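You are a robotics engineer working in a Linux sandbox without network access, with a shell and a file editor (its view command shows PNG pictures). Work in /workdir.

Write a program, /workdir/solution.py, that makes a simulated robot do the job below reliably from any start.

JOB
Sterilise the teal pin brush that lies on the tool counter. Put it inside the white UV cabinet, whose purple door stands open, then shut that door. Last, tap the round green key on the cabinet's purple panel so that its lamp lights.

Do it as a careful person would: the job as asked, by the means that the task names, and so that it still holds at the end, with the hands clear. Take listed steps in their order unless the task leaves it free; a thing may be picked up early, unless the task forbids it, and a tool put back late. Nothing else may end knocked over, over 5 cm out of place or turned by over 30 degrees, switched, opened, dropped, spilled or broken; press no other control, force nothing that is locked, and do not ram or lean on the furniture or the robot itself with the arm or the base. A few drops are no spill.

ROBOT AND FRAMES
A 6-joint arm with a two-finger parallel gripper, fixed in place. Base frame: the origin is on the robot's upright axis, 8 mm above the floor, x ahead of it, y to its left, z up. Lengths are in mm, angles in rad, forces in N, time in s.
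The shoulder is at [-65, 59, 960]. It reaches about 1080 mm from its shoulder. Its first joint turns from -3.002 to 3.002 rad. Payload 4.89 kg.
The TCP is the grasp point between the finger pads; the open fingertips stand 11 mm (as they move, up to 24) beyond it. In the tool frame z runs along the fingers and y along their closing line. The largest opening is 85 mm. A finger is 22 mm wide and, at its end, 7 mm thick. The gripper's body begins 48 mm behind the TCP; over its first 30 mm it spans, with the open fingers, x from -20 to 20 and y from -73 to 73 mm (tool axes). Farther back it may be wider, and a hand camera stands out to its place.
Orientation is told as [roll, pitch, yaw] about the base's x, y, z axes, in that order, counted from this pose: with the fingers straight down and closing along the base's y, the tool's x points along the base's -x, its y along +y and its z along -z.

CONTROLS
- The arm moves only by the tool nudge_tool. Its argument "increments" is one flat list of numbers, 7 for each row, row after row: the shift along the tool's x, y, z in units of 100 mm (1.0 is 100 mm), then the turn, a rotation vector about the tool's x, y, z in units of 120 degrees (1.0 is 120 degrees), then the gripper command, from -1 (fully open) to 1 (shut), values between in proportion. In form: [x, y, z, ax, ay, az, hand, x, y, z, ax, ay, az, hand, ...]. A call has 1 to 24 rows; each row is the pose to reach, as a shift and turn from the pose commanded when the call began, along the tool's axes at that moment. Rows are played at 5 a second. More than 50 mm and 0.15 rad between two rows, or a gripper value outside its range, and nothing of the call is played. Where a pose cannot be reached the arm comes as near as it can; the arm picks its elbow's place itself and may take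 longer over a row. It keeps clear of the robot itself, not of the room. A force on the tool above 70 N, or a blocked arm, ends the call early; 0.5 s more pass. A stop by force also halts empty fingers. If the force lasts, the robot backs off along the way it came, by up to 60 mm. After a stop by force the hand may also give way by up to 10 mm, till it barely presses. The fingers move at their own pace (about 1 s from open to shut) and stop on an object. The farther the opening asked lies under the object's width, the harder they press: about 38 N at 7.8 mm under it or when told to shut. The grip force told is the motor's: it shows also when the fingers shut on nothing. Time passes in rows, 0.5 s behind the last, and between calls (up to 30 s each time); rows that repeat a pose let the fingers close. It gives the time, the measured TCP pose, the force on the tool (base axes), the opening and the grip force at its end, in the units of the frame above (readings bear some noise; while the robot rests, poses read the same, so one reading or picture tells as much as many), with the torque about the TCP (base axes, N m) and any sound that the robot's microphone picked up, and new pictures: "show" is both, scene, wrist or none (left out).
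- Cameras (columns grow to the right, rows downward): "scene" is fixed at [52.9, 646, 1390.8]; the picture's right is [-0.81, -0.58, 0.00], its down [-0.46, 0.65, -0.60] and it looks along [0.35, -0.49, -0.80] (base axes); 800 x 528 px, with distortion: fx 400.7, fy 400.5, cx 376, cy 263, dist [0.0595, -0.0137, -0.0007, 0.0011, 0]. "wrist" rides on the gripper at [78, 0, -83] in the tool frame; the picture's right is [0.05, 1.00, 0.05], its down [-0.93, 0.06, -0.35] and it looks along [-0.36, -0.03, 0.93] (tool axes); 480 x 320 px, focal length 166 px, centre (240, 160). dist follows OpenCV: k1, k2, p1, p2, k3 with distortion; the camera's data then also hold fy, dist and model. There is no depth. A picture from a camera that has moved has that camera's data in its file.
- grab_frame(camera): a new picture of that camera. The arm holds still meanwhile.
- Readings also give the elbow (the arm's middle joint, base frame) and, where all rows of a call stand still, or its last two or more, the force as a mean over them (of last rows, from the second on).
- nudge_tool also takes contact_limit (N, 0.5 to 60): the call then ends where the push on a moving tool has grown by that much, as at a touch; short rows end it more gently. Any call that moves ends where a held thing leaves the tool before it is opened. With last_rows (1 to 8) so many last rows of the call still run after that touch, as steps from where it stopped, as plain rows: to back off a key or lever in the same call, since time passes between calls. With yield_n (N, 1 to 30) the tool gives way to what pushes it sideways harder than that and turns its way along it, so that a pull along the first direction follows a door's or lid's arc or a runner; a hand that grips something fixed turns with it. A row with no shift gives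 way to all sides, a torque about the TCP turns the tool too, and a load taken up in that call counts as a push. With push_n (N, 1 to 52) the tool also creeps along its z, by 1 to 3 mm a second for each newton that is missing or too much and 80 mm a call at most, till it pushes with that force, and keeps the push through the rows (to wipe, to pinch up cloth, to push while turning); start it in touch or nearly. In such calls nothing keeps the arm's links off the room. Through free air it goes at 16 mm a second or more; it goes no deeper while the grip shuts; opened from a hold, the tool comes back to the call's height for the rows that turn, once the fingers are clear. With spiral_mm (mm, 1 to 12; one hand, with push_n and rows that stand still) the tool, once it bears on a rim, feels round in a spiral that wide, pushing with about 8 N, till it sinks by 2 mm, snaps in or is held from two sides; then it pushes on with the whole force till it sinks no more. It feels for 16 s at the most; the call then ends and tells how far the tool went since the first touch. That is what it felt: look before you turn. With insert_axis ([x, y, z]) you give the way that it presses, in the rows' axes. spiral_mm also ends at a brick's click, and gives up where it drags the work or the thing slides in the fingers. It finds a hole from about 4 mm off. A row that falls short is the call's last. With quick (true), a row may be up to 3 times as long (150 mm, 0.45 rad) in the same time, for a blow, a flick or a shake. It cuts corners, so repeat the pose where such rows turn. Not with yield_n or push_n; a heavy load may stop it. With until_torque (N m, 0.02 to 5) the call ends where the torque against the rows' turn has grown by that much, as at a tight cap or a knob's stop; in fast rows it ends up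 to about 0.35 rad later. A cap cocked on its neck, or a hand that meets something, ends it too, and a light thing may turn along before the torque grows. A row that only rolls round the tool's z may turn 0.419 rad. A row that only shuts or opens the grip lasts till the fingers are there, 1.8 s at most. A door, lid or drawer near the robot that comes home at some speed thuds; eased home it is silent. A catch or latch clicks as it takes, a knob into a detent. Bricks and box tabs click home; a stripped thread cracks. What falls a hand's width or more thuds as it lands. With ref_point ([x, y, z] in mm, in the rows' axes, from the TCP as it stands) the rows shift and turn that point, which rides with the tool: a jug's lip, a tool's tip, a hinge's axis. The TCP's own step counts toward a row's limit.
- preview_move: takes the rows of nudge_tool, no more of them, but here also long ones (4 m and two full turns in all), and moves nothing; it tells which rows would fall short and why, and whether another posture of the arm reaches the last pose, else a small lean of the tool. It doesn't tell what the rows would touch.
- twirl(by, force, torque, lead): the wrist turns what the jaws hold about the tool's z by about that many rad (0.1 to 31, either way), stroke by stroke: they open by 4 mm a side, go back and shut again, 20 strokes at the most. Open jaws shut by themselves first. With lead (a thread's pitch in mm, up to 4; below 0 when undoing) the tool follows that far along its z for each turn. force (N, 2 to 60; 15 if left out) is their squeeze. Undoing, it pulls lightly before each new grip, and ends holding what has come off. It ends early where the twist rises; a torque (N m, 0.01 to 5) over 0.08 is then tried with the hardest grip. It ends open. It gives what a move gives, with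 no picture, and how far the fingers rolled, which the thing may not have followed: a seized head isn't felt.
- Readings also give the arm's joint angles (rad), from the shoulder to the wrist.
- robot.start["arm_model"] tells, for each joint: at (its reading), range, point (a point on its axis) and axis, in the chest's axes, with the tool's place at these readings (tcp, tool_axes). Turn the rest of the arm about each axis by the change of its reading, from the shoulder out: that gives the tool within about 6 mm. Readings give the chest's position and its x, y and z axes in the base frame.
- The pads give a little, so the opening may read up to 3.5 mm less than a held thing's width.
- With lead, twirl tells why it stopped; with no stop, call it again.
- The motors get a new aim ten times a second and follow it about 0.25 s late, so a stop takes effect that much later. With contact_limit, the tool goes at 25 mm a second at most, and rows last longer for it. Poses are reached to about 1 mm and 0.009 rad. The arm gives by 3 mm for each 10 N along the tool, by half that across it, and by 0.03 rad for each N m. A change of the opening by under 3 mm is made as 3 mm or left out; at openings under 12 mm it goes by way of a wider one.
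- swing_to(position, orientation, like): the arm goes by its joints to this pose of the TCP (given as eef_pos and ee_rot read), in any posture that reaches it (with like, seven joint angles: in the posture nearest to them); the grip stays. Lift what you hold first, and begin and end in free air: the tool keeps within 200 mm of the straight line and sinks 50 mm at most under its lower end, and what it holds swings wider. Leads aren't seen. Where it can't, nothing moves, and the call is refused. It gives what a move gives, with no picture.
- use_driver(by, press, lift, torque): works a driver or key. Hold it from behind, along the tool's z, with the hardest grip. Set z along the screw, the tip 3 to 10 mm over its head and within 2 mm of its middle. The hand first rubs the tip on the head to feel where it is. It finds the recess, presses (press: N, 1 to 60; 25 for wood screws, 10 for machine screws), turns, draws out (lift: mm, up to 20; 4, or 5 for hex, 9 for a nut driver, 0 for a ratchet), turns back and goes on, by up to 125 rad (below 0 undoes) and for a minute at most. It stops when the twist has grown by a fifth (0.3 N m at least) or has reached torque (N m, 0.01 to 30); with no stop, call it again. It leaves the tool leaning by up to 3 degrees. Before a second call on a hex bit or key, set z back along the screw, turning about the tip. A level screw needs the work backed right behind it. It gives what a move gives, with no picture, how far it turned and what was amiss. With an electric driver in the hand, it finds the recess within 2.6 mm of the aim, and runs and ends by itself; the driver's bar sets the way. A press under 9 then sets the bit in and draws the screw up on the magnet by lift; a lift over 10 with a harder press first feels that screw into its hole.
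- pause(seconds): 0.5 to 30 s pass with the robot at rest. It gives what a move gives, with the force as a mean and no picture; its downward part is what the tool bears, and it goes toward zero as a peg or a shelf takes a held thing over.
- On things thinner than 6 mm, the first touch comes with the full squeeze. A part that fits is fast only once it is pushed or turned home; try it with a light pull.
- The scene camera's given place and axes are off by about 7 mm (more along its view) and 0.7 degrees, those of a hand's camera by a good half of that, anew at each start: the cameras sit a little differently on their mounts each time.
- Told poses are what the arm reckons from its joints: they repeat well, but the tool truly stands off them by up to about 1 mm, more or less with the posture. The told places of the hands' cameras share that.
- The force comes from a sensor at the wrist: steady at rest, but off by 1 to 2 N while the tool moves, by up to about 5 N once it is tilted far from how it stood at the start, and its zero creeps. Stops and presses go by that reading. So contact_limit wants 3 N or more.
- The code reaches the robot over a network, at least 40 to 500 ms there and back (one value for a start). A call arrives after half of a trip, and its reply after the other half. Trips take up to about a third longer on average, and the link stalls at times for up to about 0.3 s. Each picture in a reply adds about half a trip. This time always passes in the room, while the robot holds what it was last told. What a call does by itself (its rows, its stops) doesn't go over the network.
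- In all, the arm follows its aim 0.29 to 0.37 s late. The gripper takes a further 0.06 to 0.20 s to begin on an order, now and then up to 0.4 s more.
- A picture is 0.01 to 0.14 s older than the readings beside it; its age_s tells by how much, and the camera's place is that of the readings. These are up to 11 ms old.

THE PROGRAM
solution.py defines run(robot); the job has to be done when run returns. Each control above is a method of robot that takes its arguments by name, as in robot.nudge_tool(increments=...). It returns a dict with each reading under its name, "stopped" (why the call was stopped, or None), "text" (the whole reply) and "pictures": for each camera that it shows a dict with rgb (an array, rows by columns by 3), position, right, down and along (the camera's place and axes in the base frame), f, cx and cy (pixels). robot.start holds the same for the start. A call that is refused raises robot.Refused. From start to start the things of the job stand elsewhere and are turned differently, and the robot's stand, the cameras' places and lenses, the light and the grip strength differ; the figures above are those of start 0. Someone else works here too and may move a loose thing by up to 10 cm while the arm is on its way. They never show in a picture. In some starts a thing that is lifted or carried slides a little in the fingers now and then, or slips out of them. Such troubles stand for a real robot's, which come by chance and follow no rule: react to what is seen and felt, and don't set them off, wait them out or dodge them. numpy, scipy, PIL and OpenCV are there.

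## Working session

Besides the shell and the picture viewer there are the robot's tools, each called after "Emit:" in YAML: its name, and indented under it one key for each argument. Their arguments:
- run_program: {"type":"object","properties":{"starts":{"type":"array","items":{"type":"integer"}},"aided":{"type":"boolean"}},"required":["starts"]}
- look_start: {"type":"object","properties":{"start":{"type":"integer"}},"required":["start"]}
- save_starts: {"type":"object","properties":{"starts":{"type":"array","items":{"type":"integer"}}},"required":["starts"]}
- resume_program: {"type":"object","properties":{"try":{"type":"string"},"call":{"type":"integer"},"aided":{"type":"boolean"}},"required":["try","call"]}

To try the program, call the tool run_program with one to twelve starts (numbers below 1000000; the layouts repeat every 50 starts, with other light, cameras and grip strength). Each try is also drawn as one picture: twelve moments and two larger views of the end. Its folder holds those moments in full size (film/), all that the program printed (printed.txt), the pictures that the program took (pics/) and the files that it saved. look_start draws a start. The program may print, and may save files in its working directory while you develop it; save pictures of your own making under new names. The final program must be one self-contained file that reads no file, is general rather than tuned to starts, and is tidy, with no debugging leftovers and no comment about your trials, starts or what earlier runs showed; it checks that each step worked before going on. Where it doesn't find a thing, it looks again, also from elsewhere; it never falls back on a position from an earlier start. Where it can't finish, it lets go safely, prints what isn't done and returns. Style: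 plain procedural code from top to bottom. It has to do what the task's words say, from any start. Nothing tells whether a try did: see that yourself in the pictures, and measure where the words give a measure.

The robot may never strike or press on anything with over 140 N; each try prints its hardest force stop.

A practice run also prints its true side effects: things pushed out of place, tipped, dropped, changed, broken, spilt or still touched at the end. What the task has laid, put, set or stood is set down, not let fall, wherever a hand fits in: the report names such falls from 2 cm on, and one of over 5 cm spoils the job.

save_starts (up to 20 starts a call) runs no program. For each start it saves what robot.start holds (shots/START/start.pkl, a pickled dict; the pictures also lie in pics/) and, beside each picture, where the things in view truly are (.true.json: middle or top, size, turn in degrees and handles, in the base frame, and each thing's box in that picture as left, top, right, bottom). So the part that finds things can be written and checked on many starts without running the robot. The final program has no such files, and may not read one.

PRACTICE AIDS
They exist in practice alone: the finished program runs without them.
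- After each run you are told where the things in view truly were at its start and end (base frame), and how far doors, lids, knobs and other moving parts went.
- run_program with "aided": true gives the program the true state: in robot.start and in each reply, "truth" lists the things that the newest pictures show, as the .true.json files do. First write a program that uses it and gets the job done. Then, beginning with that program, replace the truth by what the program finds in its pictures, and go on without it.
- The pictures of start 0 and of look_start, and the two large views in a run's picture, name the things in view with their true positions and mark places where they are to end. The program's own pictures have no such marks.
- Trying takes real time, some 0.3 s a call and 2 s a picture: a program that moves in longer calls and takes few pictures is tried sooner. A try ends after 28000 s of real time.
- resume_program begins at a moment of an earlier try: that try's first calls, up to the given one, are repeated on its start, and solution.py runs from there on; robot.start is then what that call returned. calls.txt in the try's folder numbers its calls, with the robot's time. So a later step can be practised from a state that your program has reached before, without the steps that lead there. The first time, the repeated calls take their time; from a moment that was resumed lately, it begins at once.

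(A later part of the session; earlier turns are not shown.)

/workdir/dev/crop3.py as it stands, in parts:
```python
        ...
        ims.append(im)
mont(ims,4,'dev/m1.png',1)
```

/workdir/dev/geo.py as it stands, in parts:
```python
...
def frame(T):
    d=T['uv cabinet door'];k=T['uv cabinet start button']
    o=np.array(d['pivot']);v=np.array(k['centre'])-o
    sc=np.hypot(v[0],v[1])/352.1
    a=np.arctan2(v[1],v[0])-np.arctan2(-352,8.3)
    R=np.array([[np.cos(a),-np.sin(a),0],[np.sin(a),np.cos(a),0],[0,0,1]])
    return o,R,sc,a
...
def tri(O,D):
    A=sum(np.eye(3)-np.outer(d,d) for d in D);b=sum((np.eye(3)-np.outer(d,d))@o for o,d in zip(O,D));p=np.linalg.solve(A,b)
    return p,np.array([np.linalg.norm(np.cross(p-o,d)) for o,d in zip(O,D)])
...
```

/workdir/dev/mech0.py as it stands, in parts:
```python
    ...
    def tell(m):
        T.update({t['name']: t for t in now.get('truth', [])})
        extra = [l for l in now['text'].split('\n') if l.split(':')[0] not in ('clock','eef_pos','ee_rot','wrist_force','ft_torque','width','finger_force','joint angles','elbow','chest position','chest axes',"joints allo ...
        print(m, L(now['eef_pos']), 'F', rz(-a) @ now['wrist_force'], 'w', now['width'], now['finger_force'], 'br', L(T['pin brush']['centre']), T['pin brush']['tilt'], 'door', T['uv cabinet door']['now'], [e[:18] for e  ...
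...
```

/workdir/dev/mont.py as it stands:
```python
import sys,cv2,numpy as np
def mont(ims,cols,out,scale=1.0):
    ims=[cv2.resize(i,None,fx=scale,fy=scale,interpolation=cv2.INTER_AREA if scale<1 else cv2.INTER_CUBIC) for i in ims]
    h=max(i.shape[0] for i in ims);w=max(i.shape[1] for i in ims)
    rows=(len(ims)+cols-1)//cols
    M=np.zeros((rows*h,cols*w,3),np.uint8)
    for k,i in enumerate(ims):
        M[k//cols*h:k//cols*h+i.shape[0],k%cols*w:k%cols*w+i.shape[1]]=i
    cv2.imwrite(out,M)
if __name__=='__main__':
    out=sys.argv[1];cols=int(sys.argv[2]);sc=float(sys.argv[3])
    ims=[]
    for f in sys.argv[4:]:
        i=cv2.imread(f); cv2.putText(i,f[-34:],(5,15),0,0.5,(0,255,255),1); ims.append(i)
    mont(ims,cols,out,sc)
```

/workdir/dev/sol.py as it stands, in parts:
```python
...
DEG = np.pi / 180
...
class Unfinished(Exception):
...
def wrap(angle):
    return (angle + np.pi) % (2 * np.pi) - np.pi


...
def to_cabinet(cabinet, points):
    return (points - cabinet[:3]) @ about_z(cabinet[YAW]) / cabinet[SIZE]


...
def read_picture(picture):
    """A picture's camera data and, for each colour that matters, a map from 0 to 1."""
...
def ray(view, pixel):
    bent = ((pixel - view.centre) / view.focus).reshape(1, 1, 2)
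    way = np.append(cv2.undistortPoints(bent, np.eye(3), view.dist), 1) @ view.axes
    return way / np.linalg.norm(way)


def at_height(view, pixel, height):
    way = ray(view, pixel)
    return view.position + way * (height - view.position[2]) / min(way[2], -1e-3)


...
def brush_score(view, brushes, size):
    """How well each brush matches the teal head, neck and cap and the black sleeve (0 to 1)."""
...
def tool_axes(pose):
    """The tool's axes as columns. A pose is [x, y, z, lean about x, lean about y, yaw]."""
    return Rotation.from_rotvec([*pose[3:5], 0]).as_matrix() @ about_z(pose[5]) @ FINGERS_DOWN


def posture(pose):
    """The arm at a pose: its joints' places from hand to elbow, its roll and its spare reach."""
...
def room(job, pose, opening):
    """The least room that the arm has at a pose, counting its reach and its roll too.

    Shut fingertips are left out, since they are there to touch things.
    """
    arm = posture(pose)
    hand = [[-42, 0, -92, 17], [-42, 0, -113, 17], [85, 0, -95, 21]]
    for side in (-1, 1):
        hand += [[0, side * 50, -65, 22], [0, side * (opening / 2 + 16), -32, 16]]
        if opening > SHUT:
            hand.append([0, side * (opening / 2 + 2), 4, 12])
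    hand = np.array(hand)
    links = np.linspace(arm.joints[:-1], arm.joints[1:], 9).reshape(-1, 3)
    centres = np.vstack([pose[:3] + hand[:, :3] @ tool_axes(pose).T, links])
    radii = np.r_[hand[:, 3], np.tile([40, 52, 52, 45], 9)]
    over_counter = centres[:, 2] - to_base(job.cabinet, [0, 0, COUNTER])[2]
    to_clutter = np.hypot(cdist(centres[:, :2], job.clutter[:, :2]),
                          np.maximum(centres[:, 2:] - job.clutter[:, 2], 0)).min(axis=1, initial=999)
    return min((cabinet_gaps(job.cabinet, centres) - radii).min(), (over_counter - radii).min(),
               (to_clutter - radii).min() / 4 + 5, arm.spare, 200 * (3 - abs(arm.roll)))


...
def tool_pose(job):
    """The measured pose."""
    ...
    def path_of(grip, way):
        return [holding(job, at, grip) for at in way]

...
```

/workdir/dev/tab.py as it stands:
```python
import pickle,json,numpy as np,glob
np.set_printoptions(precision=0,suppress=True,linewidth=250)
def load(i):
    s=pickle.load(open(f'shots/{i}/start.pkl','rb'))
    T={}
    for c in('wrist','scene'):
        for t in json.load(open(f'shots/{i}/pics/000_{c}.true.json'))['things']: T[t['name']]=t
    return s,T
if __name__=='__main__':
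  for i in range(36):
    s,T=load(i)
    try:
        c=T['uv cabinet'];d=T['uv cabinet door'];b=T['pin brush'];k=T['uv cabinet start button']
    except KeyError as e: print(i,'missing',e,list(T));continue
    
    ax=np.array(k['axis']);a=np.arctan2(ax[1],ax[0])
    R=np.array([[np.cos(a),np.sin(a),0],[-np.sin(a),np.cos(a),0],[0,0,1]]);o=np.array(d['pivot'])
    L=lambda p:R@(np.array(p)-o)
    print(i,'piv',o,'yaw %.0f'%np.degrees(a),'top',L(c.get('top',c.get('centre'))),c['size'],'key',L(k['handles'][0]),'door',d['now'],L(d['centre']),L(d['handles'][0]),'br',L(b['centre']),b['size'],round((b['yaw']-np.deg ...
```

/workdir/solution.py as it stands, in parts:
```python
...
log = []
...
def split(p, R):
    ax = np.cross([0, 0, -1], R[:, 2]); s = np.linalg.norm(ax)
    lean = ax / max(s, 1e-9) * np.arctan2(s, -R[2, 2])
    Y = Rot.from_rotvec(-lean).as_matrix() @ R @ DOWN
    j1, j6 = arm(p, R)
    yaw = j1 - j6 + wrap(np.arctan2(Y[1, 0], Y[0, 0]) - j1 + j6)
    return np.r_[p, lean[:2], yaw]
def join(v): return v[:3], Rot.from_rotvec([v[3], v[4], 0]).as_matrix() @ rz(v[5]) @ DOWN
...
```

```bash
cd /workdir && sed -i 's/(opening \/ 2 + 2), 4, 12\]/(opening \/ 2 + 2), 2, 12]/' src/e_arm.py && cat > dev/tail.py <<'E'


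# ================= development harness
import inspect, pickle, time
np.set_printoptions(precision=1, suppress=True, linewidth=250)
_out = open("tell.txt", "w", buffering=1); _S = SimpleNamespace(job=None, n=0, log=[])
def _say(*a): print(*a, file=_out)
def _who(): return ">".join([f.function for f in inspect.stack(0) if f.function in _names][::-1][-2:])
_names = "survey measure_cabinet look_twice overlook locate_brush put_brush_inside take_brush let_go push_door shut_door tap_key light_lamp travel set_fingers look".split()
def _L(p): return np.array(p) if _S.job is None or _S.job.cabinet is None else to_cabinet(_S.job.cabinet, np.array(p, float))
class _Robot:
    def __init__(s, r): s.r = r
    def __getattr__(s, k): return getattr(s.r, k)
    def grab_frame(s, **k):
        r = s.r.grab_frame(**k); _S.n += 1; j = _S.job
        _S.log.append(dict(n=_S.n, cam=k["camera"], who=_who(), cabinet=None if j.cabinet is None else j.cabinet.copy(), mount=j.mount.copy(), clutter=j.clutter, truth=r.get("truth")))
        pickle.dump(_S.log, open("state.pkl", "wb")); _say(_S.n, "PIC", k["camera"], _who()); return r
    def nudge_tool(s, **k):
        p = tool_pose(_S.job); aim = p[:3] + tool_axes(p) @ k["increments"][-7:-4] * 100
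        r = s.r.nudge_tool(**k); _S.n += 1
        extra = [l[:110] for l in r["text"].split("\n") if l.split(":")[0] not in ("clock","eef_pos","ee_rot","wrist_force","ft_torque","width","finger_force","joint angles","elbow","chest position","chest axes","joints allow a turn about the tool's z of","mean force")]
        _say(_S.n, "t%.0f" % r["clock"], _who(), _L(r["eef_pos"]), "miss %.0f" % np.linalg.norm(aim - r["eef_pos"]), "F%.0f" % np.linalg.norm(r["wrist_force"]), "w", r["width"], "STOP" if r["stopped"] else "", *extra)
        return r
def _wrap(name, tell):
    f = globals()[name]
    def g(*a, **k):
        t = time.process_time(); r = f(*a, **k); _say("   ", name, tell(r, *a), "%.1fs" % (time.process_time() - t)); return r
    globals()[name] = g
_cab = lambda c: None if c is None else "%s yaw %.1f size %.3f door %.1f" % (c[:3], c[3] / DEG, c[4], c[5] / DEG)
_wrap("spot_cabinet", lambda r, *a: _cab(r))
_wrap("fit_cabinet", lambda r, *a: (_cab(r[0]), None if r[1] is None else str(r[1][:3]) + str(r[1][3:] / DEG)))
_wrap("find_brush", lambda r, v, c: None if r is None else "%s h %.0f score %.2f" % (_L(r[:3]), wrap(r[3] - c[3]) / DEG, brush_score(v, r, c[4])))
_wrap("find_clutter", lambda r, *a: "%d right %d" % (len(r), np.sum(_L(r)[:, 1] < 0)))
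_wrap("door_glow", lambda r, *a: r)
_wrap("choose", lambda r, job, o, path_of, opening, *a: None if r is None else "%s room %.0f" % ([np.round(x, 2).tolist() for x in r if not isinstance(x, list)], min(room(job, p, opening) for p in path_of(*r))))
_survey = survey
def survey(job): _S.job = job; return _survey(job)
_run = run
def run(robot): _run(_Robot(robot))
E
cat > dev/build.sh <<'E'
cd /workdir; cat src/[a-f]_*.py > dev/sol.py
if [ "$1" = clean ]; then cp dev/sol.py solution.py; else cat dev/sol.py dev/tail.py $2 > solution.py; fi
E
sh dev/build.sh
```

```text
(no output)
```

Emit:
run_program:
  starts: [0,2,12,29]

```text
start 0: the program ran to its end; ended at 101 s after 50 calls; force stops 0; side effects: none; picture: runs/007_start0/film.png
truly, at the start (base frame, mm): pin brush middle [462.0, 458.0, 827.0], turned -9.0 degrees; uv cabinet top [687.0, 448.0, 822.0], turned -85.0 degrees; uv cabinet door middle [421.0, 594.0, 908.0], turned to 105.0 degrees (shut 0.0, open 105.0); uv cabinet start button middle [598.0, 257.0, 869.0], slid to -0.0 (shut 0.0, open 4.0); coarse comb middle [418.0, 601.0, 815.0], turned 93.0 degrees; ear cleaner bottle middle [321.0, 766.0, 859.0], turned -146.0 degrees
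truly, at the end (base frame, mm): uv cabinet door middle [578.0, 435.0, 906.0], turned to 0.0 degrees (shut 0.0, open 105.0); uv cabinet start button middle [597.0, 258.0, 868.0], slid to -0.0 (shut 0.0, open 4.0); uv cabinet middle [700.0, 407.0, 905.0], turned -85.0 degrees; coarse comb middle [417.0, 601.0, 815.0], turned 93.0 degrees; oat shampoo bottle middle [468.0, 738.0, 905.0], turned -40.0 degrees
truly, parts that move: uv cabinet door turns from 0 (shut) to 105 (open) degrees: 105 at the start, -0 to 105 on the way, 0 at the end; uv cabinet start button slides from 0 (shut) to 4 (open) mm: -0 at the start, -0 to -0 on the way, -0 at the end; ultrasonic bath button slides from 0 (shut) to 4 (open) mm: -0 at the start, -0 to -0 on the way, -0 at the end; bowl cupboard door turns from 0 (shut) to 105 (open) degrees: 0 at the start, 0 to 0 on the way, 0 at the end
Done: the brush is inside, the door is shut and the lamp is lit.

start 2: the program ran to its end; ended at 153 s after 63 calls; force stops 0; side effects: none; picture: runs/007_start2/film.png
truly, at the start (base frame, mm): pin brush middle [590.0, -141.0, 944.0], turned 96.0 degrees; uv cabinet top [769.0, -343.0, 938.0], turned -142.0 degrees; uv cabinet door middle [744.0, 3.0, 1037.0], turned to 105.0 degrees (shut 0.0, open 105.0); uv cabinet start button middle [531.0, -376.0, 992.0], slid to -0.0 (shut 0.0, open 4.0); uv cabinet middle [739.0, -382.0, 1034.0], turned -142.0 degrees; coarse comb middle [739.0, 25.0, 930.0], turned 23.0 degrees
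truly, at the end (base frame, mm): uv cabinet door middle [689.0, -247.0, 1034.0], turned to 0.0 degrees (shut 0.0, open 105.0); uv cabinet start button middle [531.0, -376.0, 991.0], slid to -0.0 (shut 0.0, open 4.0); uv cabinet middle [738.0, -381.0, 1034.0], turned -142.0 degrees
truly, parts that move: uv cabinet door turns from 0 (shut) to 105 (open) degrees: 105 at the start, -0 to 105 on the way, 0 at the end; uv cabinet start button slides from 0 (shut) to 4 (open) mm: -0 at the start, -0 to -0 on the way, -0 at the end; ultrasonic bath button slides from 0 (shut) to 4 (open) mm: -0 at the start, -0 to -0 on the way, -0 at the end
Done: the brush is inside, the door is shut and the lamp is lit.

start 12: the program ran to its end; ended at 160 s after 70 calls; force stops 0; side effects: none; picture: runs/007_start12/film.png
truly, at the start (base frame, mm): pin brush middle [382.0, -240.0, 860.0], turned 21.0 degrees; uv cabinet top [624.0, -379.0, 855.0], turned -137.0 degrees; uv cabinet door middle [576.0, -70.0, 943.0], turned to 105.0 degrees (shut 0.0, open 105.0); uv cabinet start button middle [412.0, -425.0, 902.0], slid to -0.0 (shut 0.0, open 4.0); detangling conditioner bottle middle [717.0, 38.0, 950.0], turned 146.0 degrees; coarse comb middle [599.0, -55.0, 848.0], turned 52.0 degrees; ultrasonic bath button middle [765.0, -108.0, 897.0], slid to -0.0 (shut 0.0, open 4.0); ultrasonic bath middle [874.0, -112.0, 917.0], turned -137.0 degrees; uv cabinet middle [599.0, -415.0, 942.0], turned -137.0 degrees
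truly, at the end (base frame, mm): uv cabinet door middle [545.0, -298.0, 941.0], turned to 0.0 degrees (shut 0.0, open 105.0); uv cabinet start button middle [413.0, -425.0, 902.0], slid to -0.0 (shut 0.0, open 4.0); uv cabinet middle [599.0, -415.0, 941.0], turned -137.0 degrees; coarse comb middle [598.0, -55.0, 848.0], turned 52.0 degrees
truly, parts that move: uv cabinet door turns from 0 (shut) to 105 (open) degrees: 105 at the start, -0 to 105 on the way, 0 at the end; uv cabinet start button slides from 0 (shut) to 4 (open) mm: -0 at the start, -0 to -0 on the way, -0 at the end; ultrasonic bath button slides from 0 (shut) to 4 (open) mm: -0 at the start, -0 to -0 on the way, -0 at the end; bowl cupboard door turns from 0 (shut) to 105 (open) degrees: 0 at the start, 0 to 0 on the way, 0 at the end
Done: the brush is inside, the door is shut and the lamp is lit.

start 29: the program ran to its end; ended at 63 s after 34 calls; force stops 0; side effects: none; picture: runs/007_start29/film.png
truly, at the start (base frame, mm): pin brush middle [230.0, -471.0, 935.0], turned -91.0 degrees; uv cabinet top [386.0, -705.0, 929.0], turned -136.0 degrees; uv cabinet door middle [312.0, -382.0, 1023.0], turned to 98.6 degrees (shut 0.0, open 105.0); uv cabinet start button middle [159.0, -761.0, 981.0], slid to -0.0 (shut 0.0, open 4.0); neutral shampoo bottle middle [-20.0, -606.0, 1023.0], turned 156.0 degrees; uv cabinet middle [360.0, -745.0, 1023.0], turned -136.0 degrees; empty bottle middle [455.0, -359.0, 1002.0], turned 78.0 degrees; coarse comb middle [391.0, -307.0, 922.0], turned 37.0 degrees
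truly, at the end (base frame, mm): pin brush middle [210.0, -524.0, 935.0], turned -45.0 degrees; uv cabinet top [386.0, -705.0, 929.0], turned -136.0 degrees; uv cabinet door middle [312.0, -382.0, 1023.0], turned to 98.6 degrees (shut 0.0, open 105.0); uv cabinet start button middle [159.0, -761.0, 981.0], slid to -0.0 (shut 0.0, open 4.0); neutral shampoo bottle middle [-20.0, -606.0, 1023.0], turned 156.0 degrees; uv cabinet middle [360.0, -745.0, 1023.0], turned -136.0 degrees; empty bottle middle [455.0, -359.0, 1002.0], turned 78.0 degrees; coarse comb middle [391.0, -307.0, 922.0], turned 37.0 degrees; ultrasonic bath button middle [531.0, -408.0, 975.0], slid to -0.0 (shut 0.0, open 4.0)
truly, parts that move: uv cabinet door turns from 0 (shut) to 105 (open) degrees: 98.6 at the start, 98.6 to 98.6 on the way, 98.6 at the end; uv cabinet start button slides from 0 (shut) to 4 (open) mm: -0 at the start, -0 to -0 on the way, -0 at the end; ultrasonic bath button slides from 0 (shut) to 4 (open) mm: -0 at the start, -0 to -0 on the way, -0 at the end
Not done: put the brush inside, shut the door, light the lamp (row 1 steps farther than a row can; nothing moved).
```

```bash
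cd /workdir && cut -c1-210 runs/007_start0/tell.txt; echo; tail -22 runs/007_start29/tell.txt | cut -c1-210
```

```text
1 PIC scene survey>survey
    spot_cabinet [636.6 558.6 765. ] yaw 4.0 size 0.960 door 105.0 0.1s
2 t4 survey>measure_cabinet [ 527.3  339.  1116.3] miss 0 F2 w 85.2 
3 PIC wrist measure_cabinet>look
    spot_cabinet [585.5 579.9 780.9] yaw 4.0 size 0.960 door 110.0 0.1s
4 t5 look>travel [-130.8 -219.2  345. ] miss 1 F1 w 85.2 
5 PIC wrist look_twice>look
6 t6 measure_cabinet>look_twice [-128.1 -265.9  345.8] miss 1 F2 w 85.2 
7 PIC wrist look_twice>look
8 t9 look>travel [-160.8 -300.5  329.8] miss 1 F2 w 85.2 
9 PIC wrist look_twice>look
10 t10 measure_cabinet>look_twice [-116.4 -311.4  329.4] miss 1 F2 w 85.2 
11 PIC wrist look_twice>look
12 t16 look>travel [-150.6 -169.6  319.8] miss 1 F1 w 85.2 
13 PIC wrist measure_cabinet>look
14 t18 look>travel [-111.1 -199.9  230.6] miss 1 F3 w 85.2 
15 PIC wrist measure_cabinet>look
    fit_cabinet ('[561.1 575.5 816.9] yaw 5.3 size 0.913 door 105.0', '[2.7 1.4 1.9][ 0.2 -0.2  0.1]') 0.3s
    find_clutter 0 right 0 0.1s
    find_clutter 13 right 0 0.1s
16 t21 look>travel [-129.7 -220.4  344.5] miss 1 F2 w 85.2 
17 PIC wrist overlook>look
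    fit_cabinet ('[561.3 575.4 816.9] yaw 5.4 size 0.913 door 104.9', '[ 0. -0. -0.][ 0. -0. -0.]') 0.1s
    find_brush [-119.2 -120.9   -4.4] h -14 score 0.86 0.1s
    choose [[-152.0, 0.0], [-66.0, 0.0, 0.79, 0.0]] room 12 0.0s
    choose [[-66.0, 0.0, 0.79, 0.0]] room 12 0.0s
18 t23 put_brush_inside>travel [-184.3 -104.5  112.1] miss 1 F3 w 44.0 
19 PIC wrist put_brush_inside>look
    find_brush [-121.8 -118.5   -4.4] h -14 score 0.86 0.0s
20 t27 put_brush_inside>take_brush [-185.5 -102.3   34.3] miss 0 F3 w 43.7 
21 t29 put_brush_inside>take_brush [-185.1 -102.2   20.5] miss 10 F2 w 44.0 STOP stopped in row 7: the force on the tool changed by as much as was asked; the commanded pose now lies on the ro
22 t30 put_brush_inside>take_brush [-186.1 -102.9   24.5] miss 1 F3 w 44.0 
23 t32 take_brush>set_fingers [-185.9 -102.8   25.5] miss 1 F3 w 19.5 
24 t44 put_brush_inside [  57.3 -152.1   41.6] miss 0 F3 w 19.5 
25 t46 put_brush_inside>let_go [  57.9 -152.2   36.1] miss 30 F3 w 19.5 STOP stopped in row 5: the force on the tool changed by as much as was asked; the commanded pose now lies on the ro
26 t48 let_go>set_fingers [  56.7 -151.6   36.1] miss 1 F3 w 44.3 
27 t50 put_brush_inside>let_go [ -82.3 -152.2  123.9] miss 1 F3 w 44.3 
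28 t52 look>travel [-129.6 -220.1  345.4] miss 1 F1 w 85.2 
29 PIC wrist overlook>look
    fit_cabinet ('[561.1 575.6 816.9] yaw 5.4 size 0.913 door 104.9', '[0. 0. 0.][ 0. -0. -0.]') 0.1s
    find_brush [ 129.6 -153.9    5.8] h 1 score 0.62 0.1s
30 t54 look>travel [ -70.8 -149.4  129.9] miss 1 F1 w 85.2 
31 PIC wrist locate_brush>look
    find_brush [ 128.6 -153.1    5.8] h 1 score 0.76 0.0s
32 t56 look>travel [-130.3 -219.9  345.1] miss 0 F1 w 85.2 
33 PIC wrist overlook>look
    fit_cabinet ('[561.3 575.5 816.9] yaw 5.4 size 0.913 door 105.0', '[-0. -0. -0.][ 0. -0. -0.]') 0.1s
    choose [235, 0.0] room 12 0.0s
34 t59 push_door>travel [-218.1   91.3  254.3] miss 1 F1 w 44.0 
35 t62 push_door>set_fingers [-217.2   90.7  253.9] miss 1 F0 w 0.0 
36 t64 shut_door>push_door [-218.8   90.1  194.4] miss 1 F1 w 0.0 
37 t81 shut_door>push_door [ -28.7 -234.1  193.9] miss 1 F1 w 0.0 
38 t83 shut_door>push_door [ -11.2 -234.7  194.1] miss 12 F1 w 0.0 STOP heard: click stopped in row 9: the force on the tool changed by as much as was asked; the commanded pose now lies on the ro
39 t85 shut_door>push_door [ -31.1 -234.7  258.9] miss 1 F1 w 0.0 
40 t86 look>travel [-129.7 -220.5  345.5] miss 1 F2 w 85.2 
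41 PIC wrist overlook>look
    fit_cabinet ('[560.8 575.6 816.9] yaw 5.4 size 0.913 door 0.5', '[0. 0. 0.][ 0. -0. -0.]') 0.1s
42 t87 look>travel [-130.1 -218.5  345.6] miss 2 F1 w 85.2 
43 PIC wrist light_lamp>look
    door_glow 33.2406 0.0s
    choose [0.73, 0.26, 0.0] room 22 0.0s
44 t89 tap_key>travel [ -61.9 -352.2   89.8] miss 1 F3 w 44.0 
45 t92 tap_key>set_fingers [ -61.9 -352.2   90. ] miss 0 F3 w 0.0 
46 t94 light_lamp>tap_key [ -36.9 -351.    68.6] miss 1 F2 w 0.0 
47 t97 light_lamp>tap_key [ -44.8 -351.3   69.2] miss 9 F3 w 0.0  a touch in row 11; it went on from row 14 heard: click
48 t98 light_lamp>tap_key [ -62.7 -351.4   90.5] miss 0 F2 w 0.0 
49 t101 look>travel [-128.5 -219.5  345.7] miss 2 F1 w 85.2 
50 PIC wrist light_lamp>look
    door_glow 104.535835 0.0s

18 t31 put_brush_inside>travel [-160.4  -89.7  100.7] miss 1 F1 w 44.0 
19 PIC wrist put_brush_inside>look
    find_brush [-146.6 -103.2   -4.4] h -46 score 0.97 0.1s
20 t36 put_brush_inside>take_brush [-159.3  -90.6   29.9] miss 0 F1 w 44.0 
21 t38 put_brush_inside>take_brush [-158.7  -90.6   18.4] miss 10 F1 w 44.0 STOP stopped in row 7: the force on the tool changed by as much as was asked; the commanded pose now lies on the ro
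22 t39 put_brush_inside>take_brush [-159.   -89.9   22.2] miss 1 F0 w 44.0 
23 t42 take_brush>set_fingers [-159.   -89.8   22.5] miss 0 F1 w 21.6 
24 t48 put_brush_inside [-139.6 -152.1   28.9] miss 0 F0 w 21.6 
25 t50 put_brush_inside>let_go [-139.8 -152.4   22.8] miss 29 F1 w 21.6 STOP stopped in row 5: the force on the tool changed by as much as was asked; the commanded pose now lies on the ro
26 t52 let_go>set_fingers [-139.8 -152.4   22.7] miss 0 F0 w 44.0 
27 t54 put_brush_inside>let_go [-139.7 -152.4  101.3] miss 0 F1 w 44.0 
28 t57 look>travel [-128.8 -219.6  345. ] miss 1 F1 w 85.2 
29 PIC wrist overlook>look
    fit_cabinet ('[ 409.2 -505.2  922.3] yaw -45.5 size 1.020 door 98.4', '[0. 0. 0.][0. 0. 0.]') 0.1s
    find_brush [-121.2 -152.8   -4.4] h 1 score 0.94 0.1s
    choose [[-152.0, 0.0], [-66.0, 0.0, 0.79, 0.0]] room 13 0.0s
    choose [[-66.0, 0.0, 0.79, 0.0]] room 13 0.0s
30 t60 put_brush_inside>travel [-166.6 -176.9  187.4] miss 94 F0 w 44.4  out of reach, approached as far as the arm can: row 5 (row 5: the arm would meet the robot's body; short by 18
31 PIC wrist put_brush_inside>look
    find_brush [-123.9 -153.2   -4.4] h 1 score 0.84 0.1s
32 t61 put_brush_inside>take_brush [-166.8 -177.   185.5] miss 162 F0 w 44.4  out of reach, approached as far as the arm can: row 1 (row 1: the arm would meet the robot's body; short by 31
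33 t63 put_brush_inside>take_brush [-166.8 -177.   185.5] miss 71 F0 w 44.4  out of reach, approached as far as the arm can: row 2 (row 2: the arm would meet the robot's body; short by 6.
```

View /workdir/runs/007_start0/film.png

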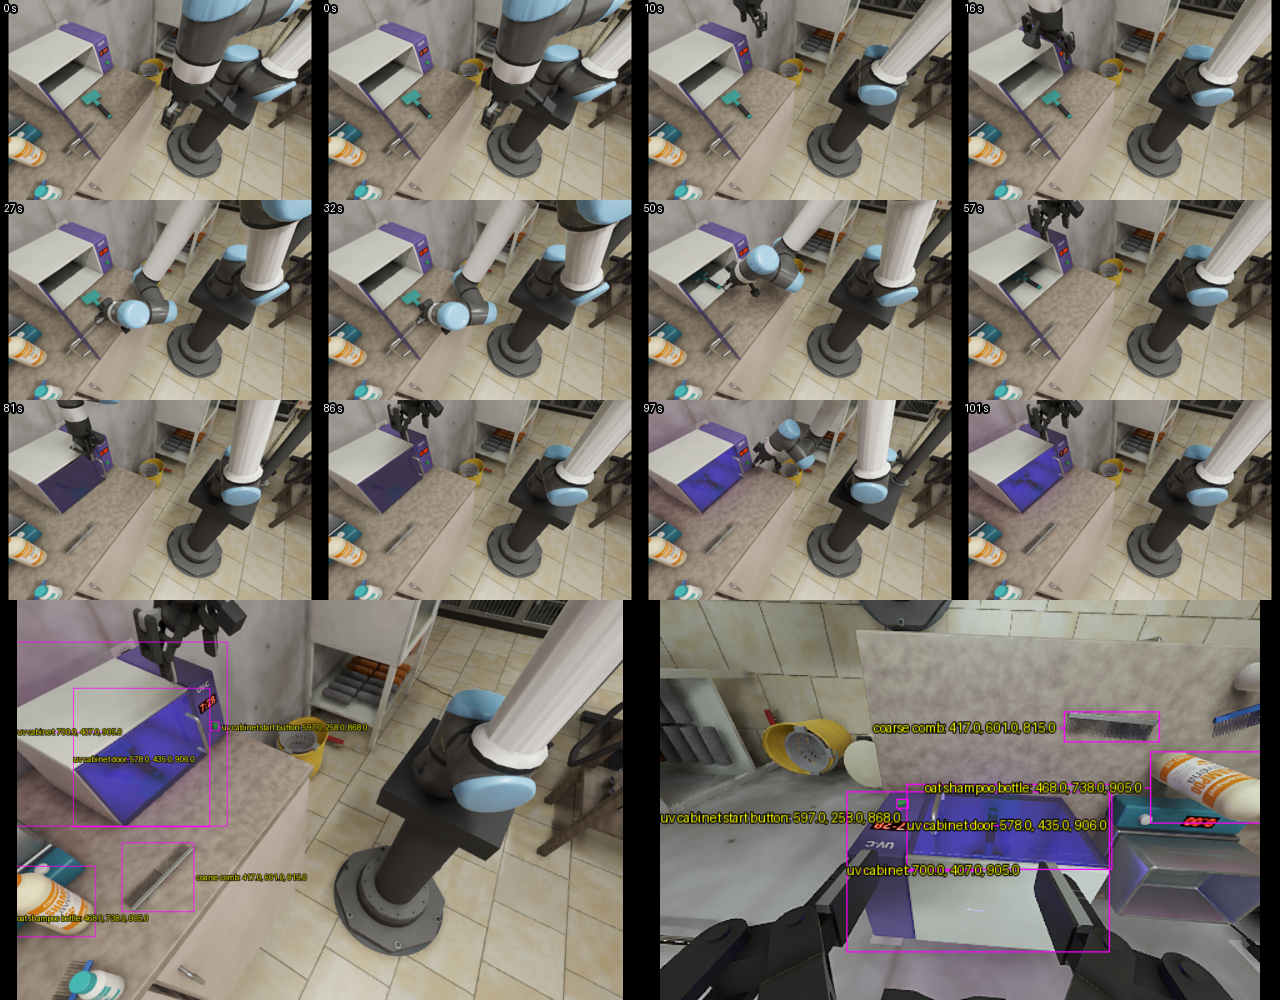

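View /workdir/runs/007_start29/film.png

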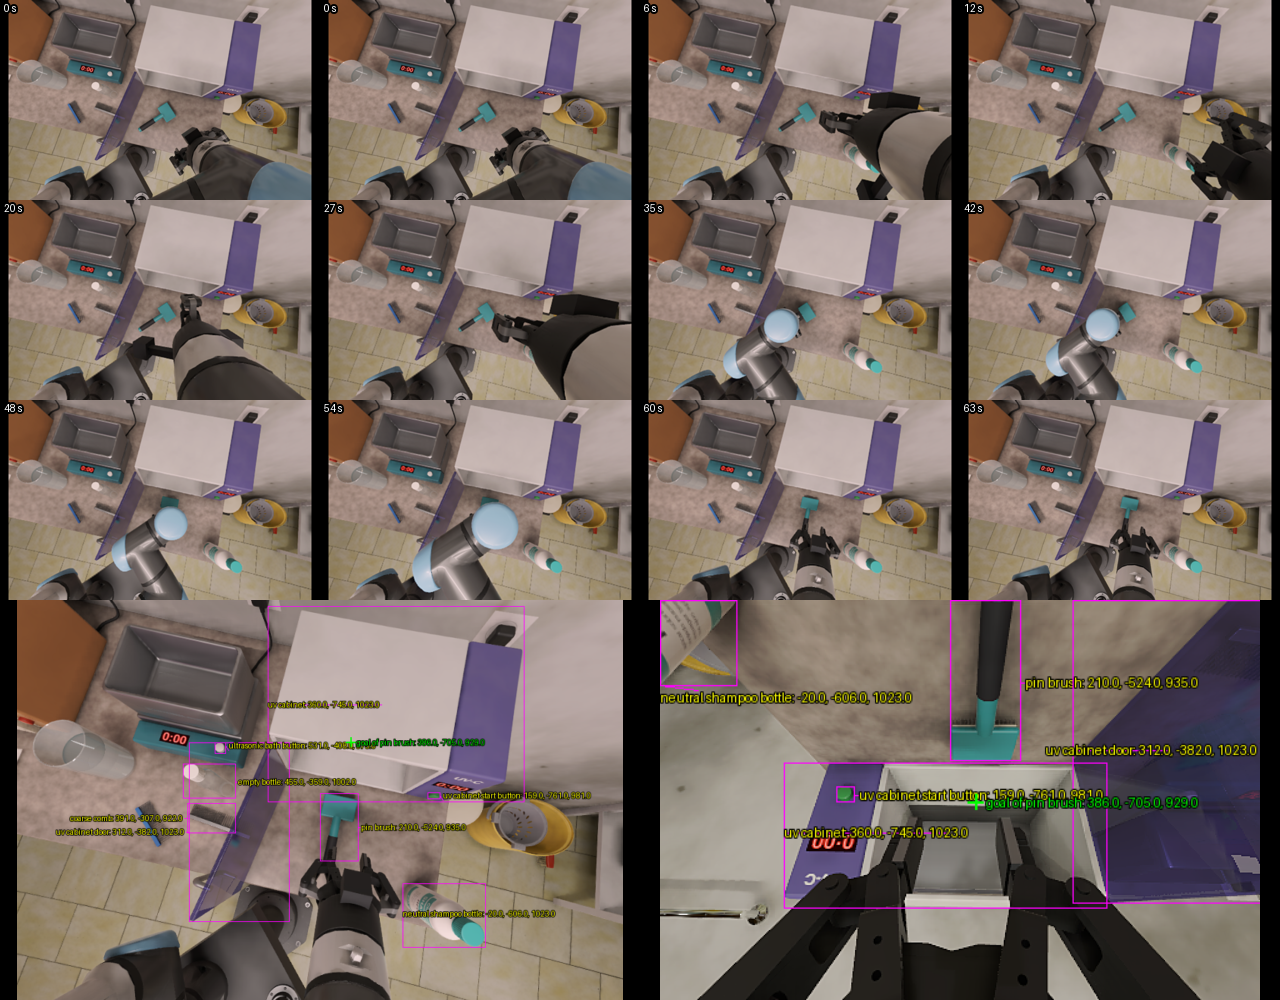

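```bash
cd /workdir && grep -c "out of reach" runs/007*/tell.txt; head -24 runs/007_start29/tell.txt | grep -v PIC | cut -c1-210; python3 - <<'E'
import sys;sys.path.insert(0,'dev')
from geo import *
for i in range(36):
    s,T=load(i);o,R,sc,a=frame(T);c=o+R@[-150,-150,0]*sc
    print(i,np.array(s['pictures']['scene']['position']),'work',c,'bearing %.0f'%np.degrees(np.arctan2(c[1],c[0]-60)),'yaw %.0f'%np.degrees(a))
E
```

```text
runs/007_start0/tell.txt:0
runs/007_start12/tell.txt:0
runs/007_start2/tell.txt:0
runs/007_start29/tell.txt:3
    spot_cabinet [ 399.6 -569.9  871.1] yaw -48.0 size 0.960 door 115.0 0.2s
2 t4 survey>measure_cabinet [ 159.1 -618.9 1222. ] miss 1 F0 w 85.2 
    spot_cabinet [ 391.3 -521.6  914.6] yaw -44.0 size 0.960 door 115.0 0.2s
4 t6 look>travel [-130.2 -219.2  344.4] miss 1 F0 w 85.2 
6 t8 measure_cabinet>look_twice [-129.8 -173.   345.1] miss 1 F1 w 85.2 
8 t12 look>travel [-159.5 -299.9  329.3] miss 1 F1 w 85.2 
10 t14 measure_cabinet>look_twice [-202.4 -287.2  329. ] miss 0 F0 w 85.2 
12 t20 look>travel [-150.2 -169.4  320.2] miss 1 F0 w 85.2 
14 t24 look>travel [-110.  -200.8  230.7] miss 1 F1 w 85.2 
    fit_cabinet ('[ 409.8 -505.7  922.3] yaw -45.7 size 1.020 door 98.5', '[  1.5   1.7 -10.3][ 0.4 -0.2  0.1]') 0.3s
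    find_clutter 41 right 35 0.1s
    find_clutter 27 right 24 0.1s
16 t27 look>travel [-130.  -220.1  344.7] miss 0 F1 w 85.2 
    fit_cabinet ('[ 409.6 -505.1  922.3] yaw -45.6 size 1.020 door 98.4', '[-0. -0. -0.][0. 0. 0.]') 0.1s
    find_brush [-147.2 -103.3   -4.4] h -45 score 0.93 0.1s
0 [  53.  646. 1391.] work [437. 426. 817.] bearing 48 yaw 5
1 [  56.  646. 1507.] work [ 519. -269.  923.] bearing -30 yaw -47
2 [  53.  643. 1679.] work [ 594. -117.  933.] bearing -12 yaw -52
3 [  50.  644. 1590.] work [554. -89. 851.] bearing -10 yaw -44
4 [ 398. -644. 1522.] work [591. 117. 938.] bearing 12 yaw 51
5 [  56.  646. 1509.] work [ 584. -100.  925.] bearing -11 yaw -49
6 [  54. -645. 1446.] work [708.  11. 869.] bearing 1 yaw 50
7 [  55.  496. 1492.] work [620. 217. 909.] bearing 21 yaw -2
8 [ 223.  645. 1577.] work [652.  57. 841.] bearing 6 yaw -46
9 [ 223. -494. 1420.] work [216. 528. 841.] bearing 74 yaw 96
10 [ 222.  644. 1395.] work [626. -91. 817.] bearing -9 yaw -48
11 [  50. -501. 1420.] work [ 305. -524.  845.] bearing -65 yaw -90
12 [  51.  642. 1429.] work [ 450. -188.  850.] bearing -26 yaw -47
13 [ 407.  497. 1430.] work [621. -70. 851.] bearing -7 yaw -47
14 [ 397.  642. 1657.] work [ 235. -541.  910.] bearing -72 yaw -87
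15 [  55. -644. 1400.] work [644. -83. 821.] bearing -8 yaw 47
16 [ 403.  644. 1686.] work [ 410. -462.  941.] bearing -53 yaw -91
17 [ 221.  643. 1485.] work [589. -64. 903.] bearing -7 yaw -49
18 [ 399. -492. 1601.] work [499. 418. 858.] bearing 44 yaw 89
19 [ 226.  646. 1520.] work [ 582. -121.  935.] bearing -13 yaw -45
20 [  54.  495. 1430.] work [438. 363. 853.] bearing 44 yaw 1
21 [ 404.  496. 1681.] work [ 405. -437.  937.] bearing -52 yaw -87
22 [ 218. -643. 1536.] work [536. 173. 948.] bearing 20 yaw 4
23 [  53. -650. 1388.] work [ 419. -457.  816.] bearing -52 yaw 0
24 [  53.  645. 1412.] work [631. -97. 836.] bearing -10 yaw -50
25 [  55.  499. 1604.] work [ 579. -116.  866.] bearing -13 yaw -41
26 [ 221. -493. 1510.] work [511. 213. 926.] bearing 25 yaw 4
27 [  54.  643. 1398.] work [630. -55. 819.] bearing -6 yaw -39
28 [ 221.  642. 1656.] work [ 559. -182.  918.] bearing -20 yaw -44
29 [ 221. -501. 1503.] work [ 193. -505.  923.] bearing -75 yaw -46
30 [ 226.  645. 1489.] work [588.  11. 906.] bearing 1 yaw -48
31 [  58.  649. 1412.] work [626.  -7. 831.] bearing -1 yaw -40
32 [  56.  502. 1424.] work [511. 338. 846.] bearing 37 yaw 3
33 [ 221.  493. 1521.] work [ 583. -110.  936.] bearing -12 yaw -45
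34 [  56. -498. 1443.] work [ 643. -222.  865.] bearing -21 yaw -46
35 [ 223.  501. 1508.] work [506. 338. 928.] bearing 37 yaw -0
```

```bash
cd /workdir && cat > dev/mast.py <<'E'
from geo import *
from mont import mont
ims=[]
for i in (4,9,15,18,13,14):
    s,T=load(i);c=s['pictures']['scene'];im=c['rgb'][:,:,::-1].copy()
    cv2.putText(im,str(i)+str(np.array(c['position'])),(3,20),0,.6,(0,255,255),2);ims.append(cv2.resize(im,(800,528)));print(i,im.shape)
mont(ims,2,'dev/m1.png',1)
E
python3 dev/mast.py
```

```text
4 (528, 800, 3)
9 (528, 800, 3)
15 (528, 800, 3)
18 (528, 800, 3)
13 (528, 800, 3)
14 (528, 800, 3)
```

View /workdir/dev/m1.png

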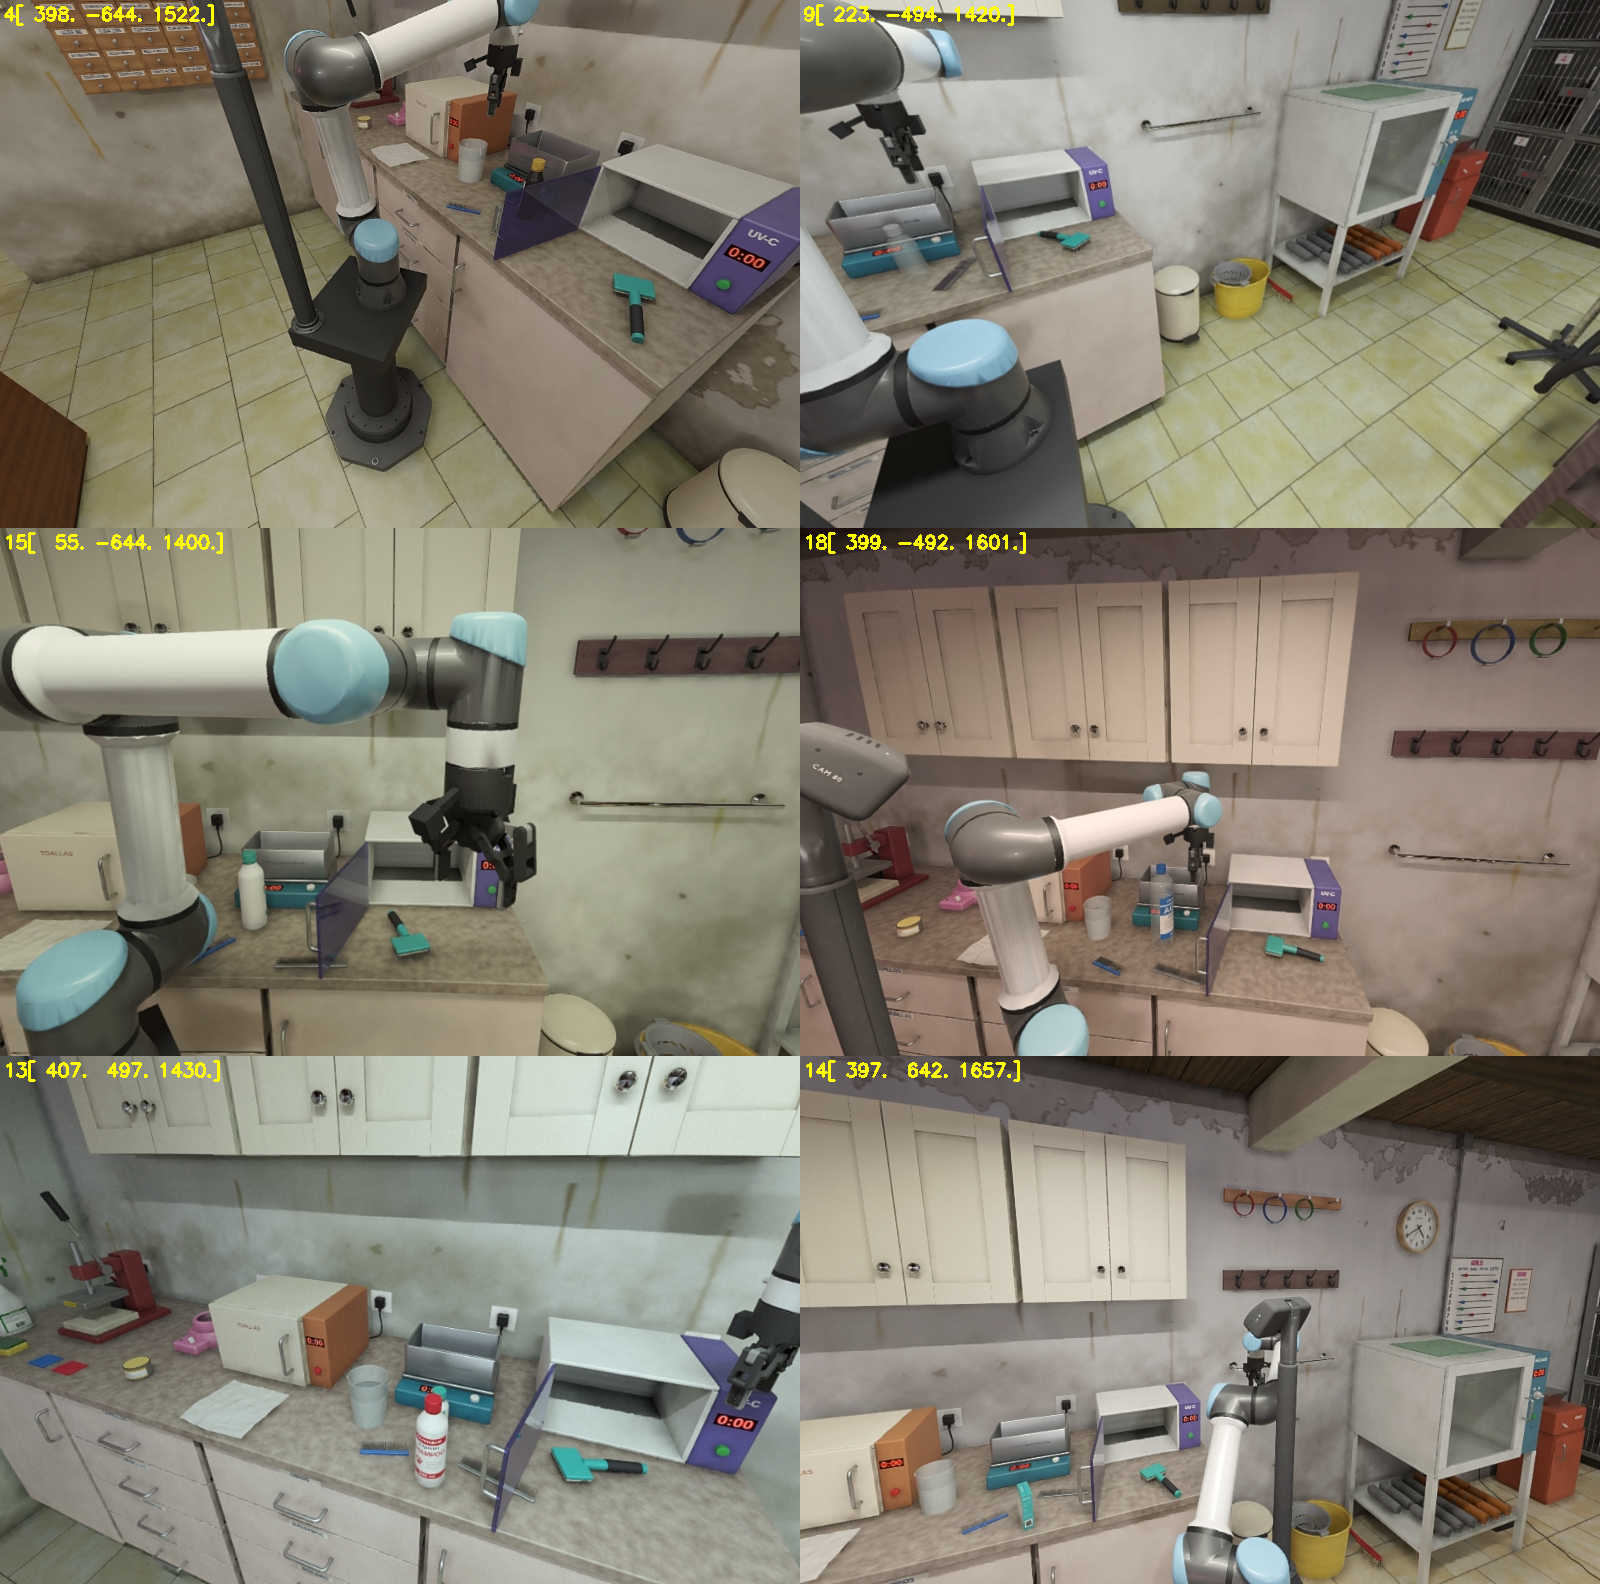

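```bash
cd /workdir && cat > dev/mast2.py <<'E'
import geo,pickle
from sol import *
np.set_printoptions(precision=1)
def T(obs):
    O=[];D=[]
    for i,uv in obs.items():
        c=geo.load(i)[0]['pictures']['scene'];O.append(np.array(c['position']));D.append(geo.ray(c,uv)[0])
    return geo.tri(O,D)
print('collar',T({4:(228,72),18:(24,357),14:(488,307)}))
print('head',T({18:(52,240),14:(470,258)}))
c=geo.load(4)[0]['pictures']['scene'];v=read_picture(c)
for uv in [(306,325),(290,333),(386,368),(427,275),(352,256),(380,292)]: print(uv,at_height(v,np.array(uv,float),797))
S=pickle.load(open('runs/007_start29/state.pkl','rb'))[-1];cab=S['cabinet']
import json,glob
for f in ('031','011'):
    j=json.load(open(glob.glob(f'runs/007_start29/pics/{f}_wrist.json')[0]));j0=json.load(open('runs/007_start29/pics/000_wrist.json'));s=geo.load(29)[0]
    A=lambda j:np.array([j['right'],j['down'],j['along']]).T
    R0=Rotation.from_euler('xyz',s['ee_rot']).as_matrix();Q=A(j)@A(j0).T
    job=SimpleNamespace(now=dict(eef_pos=j['position']+Q@(np.array(s['eef_pos'])-j0['position']),ee_rot=Rotation.from_matrix(Q@R0).as_euler('xyz')))
    print(tool_pose(job),posture(tool_pose(job)))
E
python3 dev/mast2.py
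```

```text
collar (array([ -86.4, -181. , 1407.7]), array([5.7, 5.6, 1.7]))
head (array([ -26.8, -174.4, 1544.6]), array([0.9, 0.9]))
(306, 325) [ -81.4 -183.3  797. ]
(290, 333) [-106.  -221.1  797. ]
(386, 368) [ 179.2 -231.2  797. ]
(427, 275) [168.6 125.6 797. ]
(352, 256) [-105.9  129.9  797. ]
(380, 292) [ 57.4   2.8 797. ]Traceback (most recent call last):
  File "/workdir/dev/mast2.py", line 16, in <module>
    j=json.load(open(glob.glob(f'runs/007_start29/pics/{f}_wrist.json')[0]));j0=json.load(open('runs/007_start29/pics/000_wrist.json'));s=geo.load(29)[0]
                     ~~~~~~~~~~~~~~~~~~~~~~~~~~~~~~~~~~~~~~~~~~~~~~~~~~^^^
IndexError: list index out of range
```

```bash
cd /workdir && ls runs/007_start29/pics | tr '\n' ' '; ls runs/007_start29; cat runs/007_start29/pics/000_wrist.json; tail -3 runs/007_start29/calls.txt
```

```text
000_scene.json 000_scene.png 000_wrist.json 000_wrist.png 001_scene.json 001_scene.png 003_wrist.json 003_wrist.png 006_wrist.json 006_wrist.png 008_wrist.json 008_wrist.png 011_wrist.json 011_wrist.png 013_wrist.json 013_wrist.png 016_wrist.json 016_wrist.png 018_wrist.json 018_wrist.png 021_wrist.json 021_wrist.png 023_wrist.json 023_wrist.png 037_wrist.json 037_wrist.png 040_wrist.json 040_wrist.png calls.txt
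film
film.png
pics
printed.txt
solution.py
state.pkl
tell.txt
{"position": [27.0, -530.1, 1219.3], "right": [0.0122, 0.9995, -0.03], "down": [0.8638, 0.0046, 0.5037], "along": [0.5036, -0.0322, -0.8634], "f": 180.1, "cx": 240.0, "cy": 160.0, "age_s": 0.097}31 59.9 s grab_frame
32 61.4 s nudge_tool
33 62.9 s nudge_tool
```

```bash
cd /workdir && sed -i "s/('031','011')/('040','013')/" dev/mast2.py && python3 dev/mast2.py | tail -10
```

```text
[ 161.2 -510.4 1113.7   -0.4   -0.4   -0.8] namespace(joints=array([[ 117.2, -466.4, 1210.4],
       [  68.5, -417.8, 1317.1],
       [  97.4, -326.4, 1288.7],
       [ -23.7, -288.2, 1288.7],
       [  84.7,   78.1, 1377. ]]), roll=np.float64(-1.0189900281154067), spare=np.float64(245.0713819137515))
[  59.8 -584.4 1230.9   -0.2   -0.2    0.5] namespace(joints=array([[  38.1, -563.7, 1341.9],
       [  14.2, -540.7, 1464.5],
       [  46.7, -446.8, 1453.3],
       [ -73.2, -405.2, 1453.3],
       [  46.6,  -38.6, 1383. ]]), roll=np.float64(-2.4293158574795948), spare=np.float64(152.84800398485015))
```

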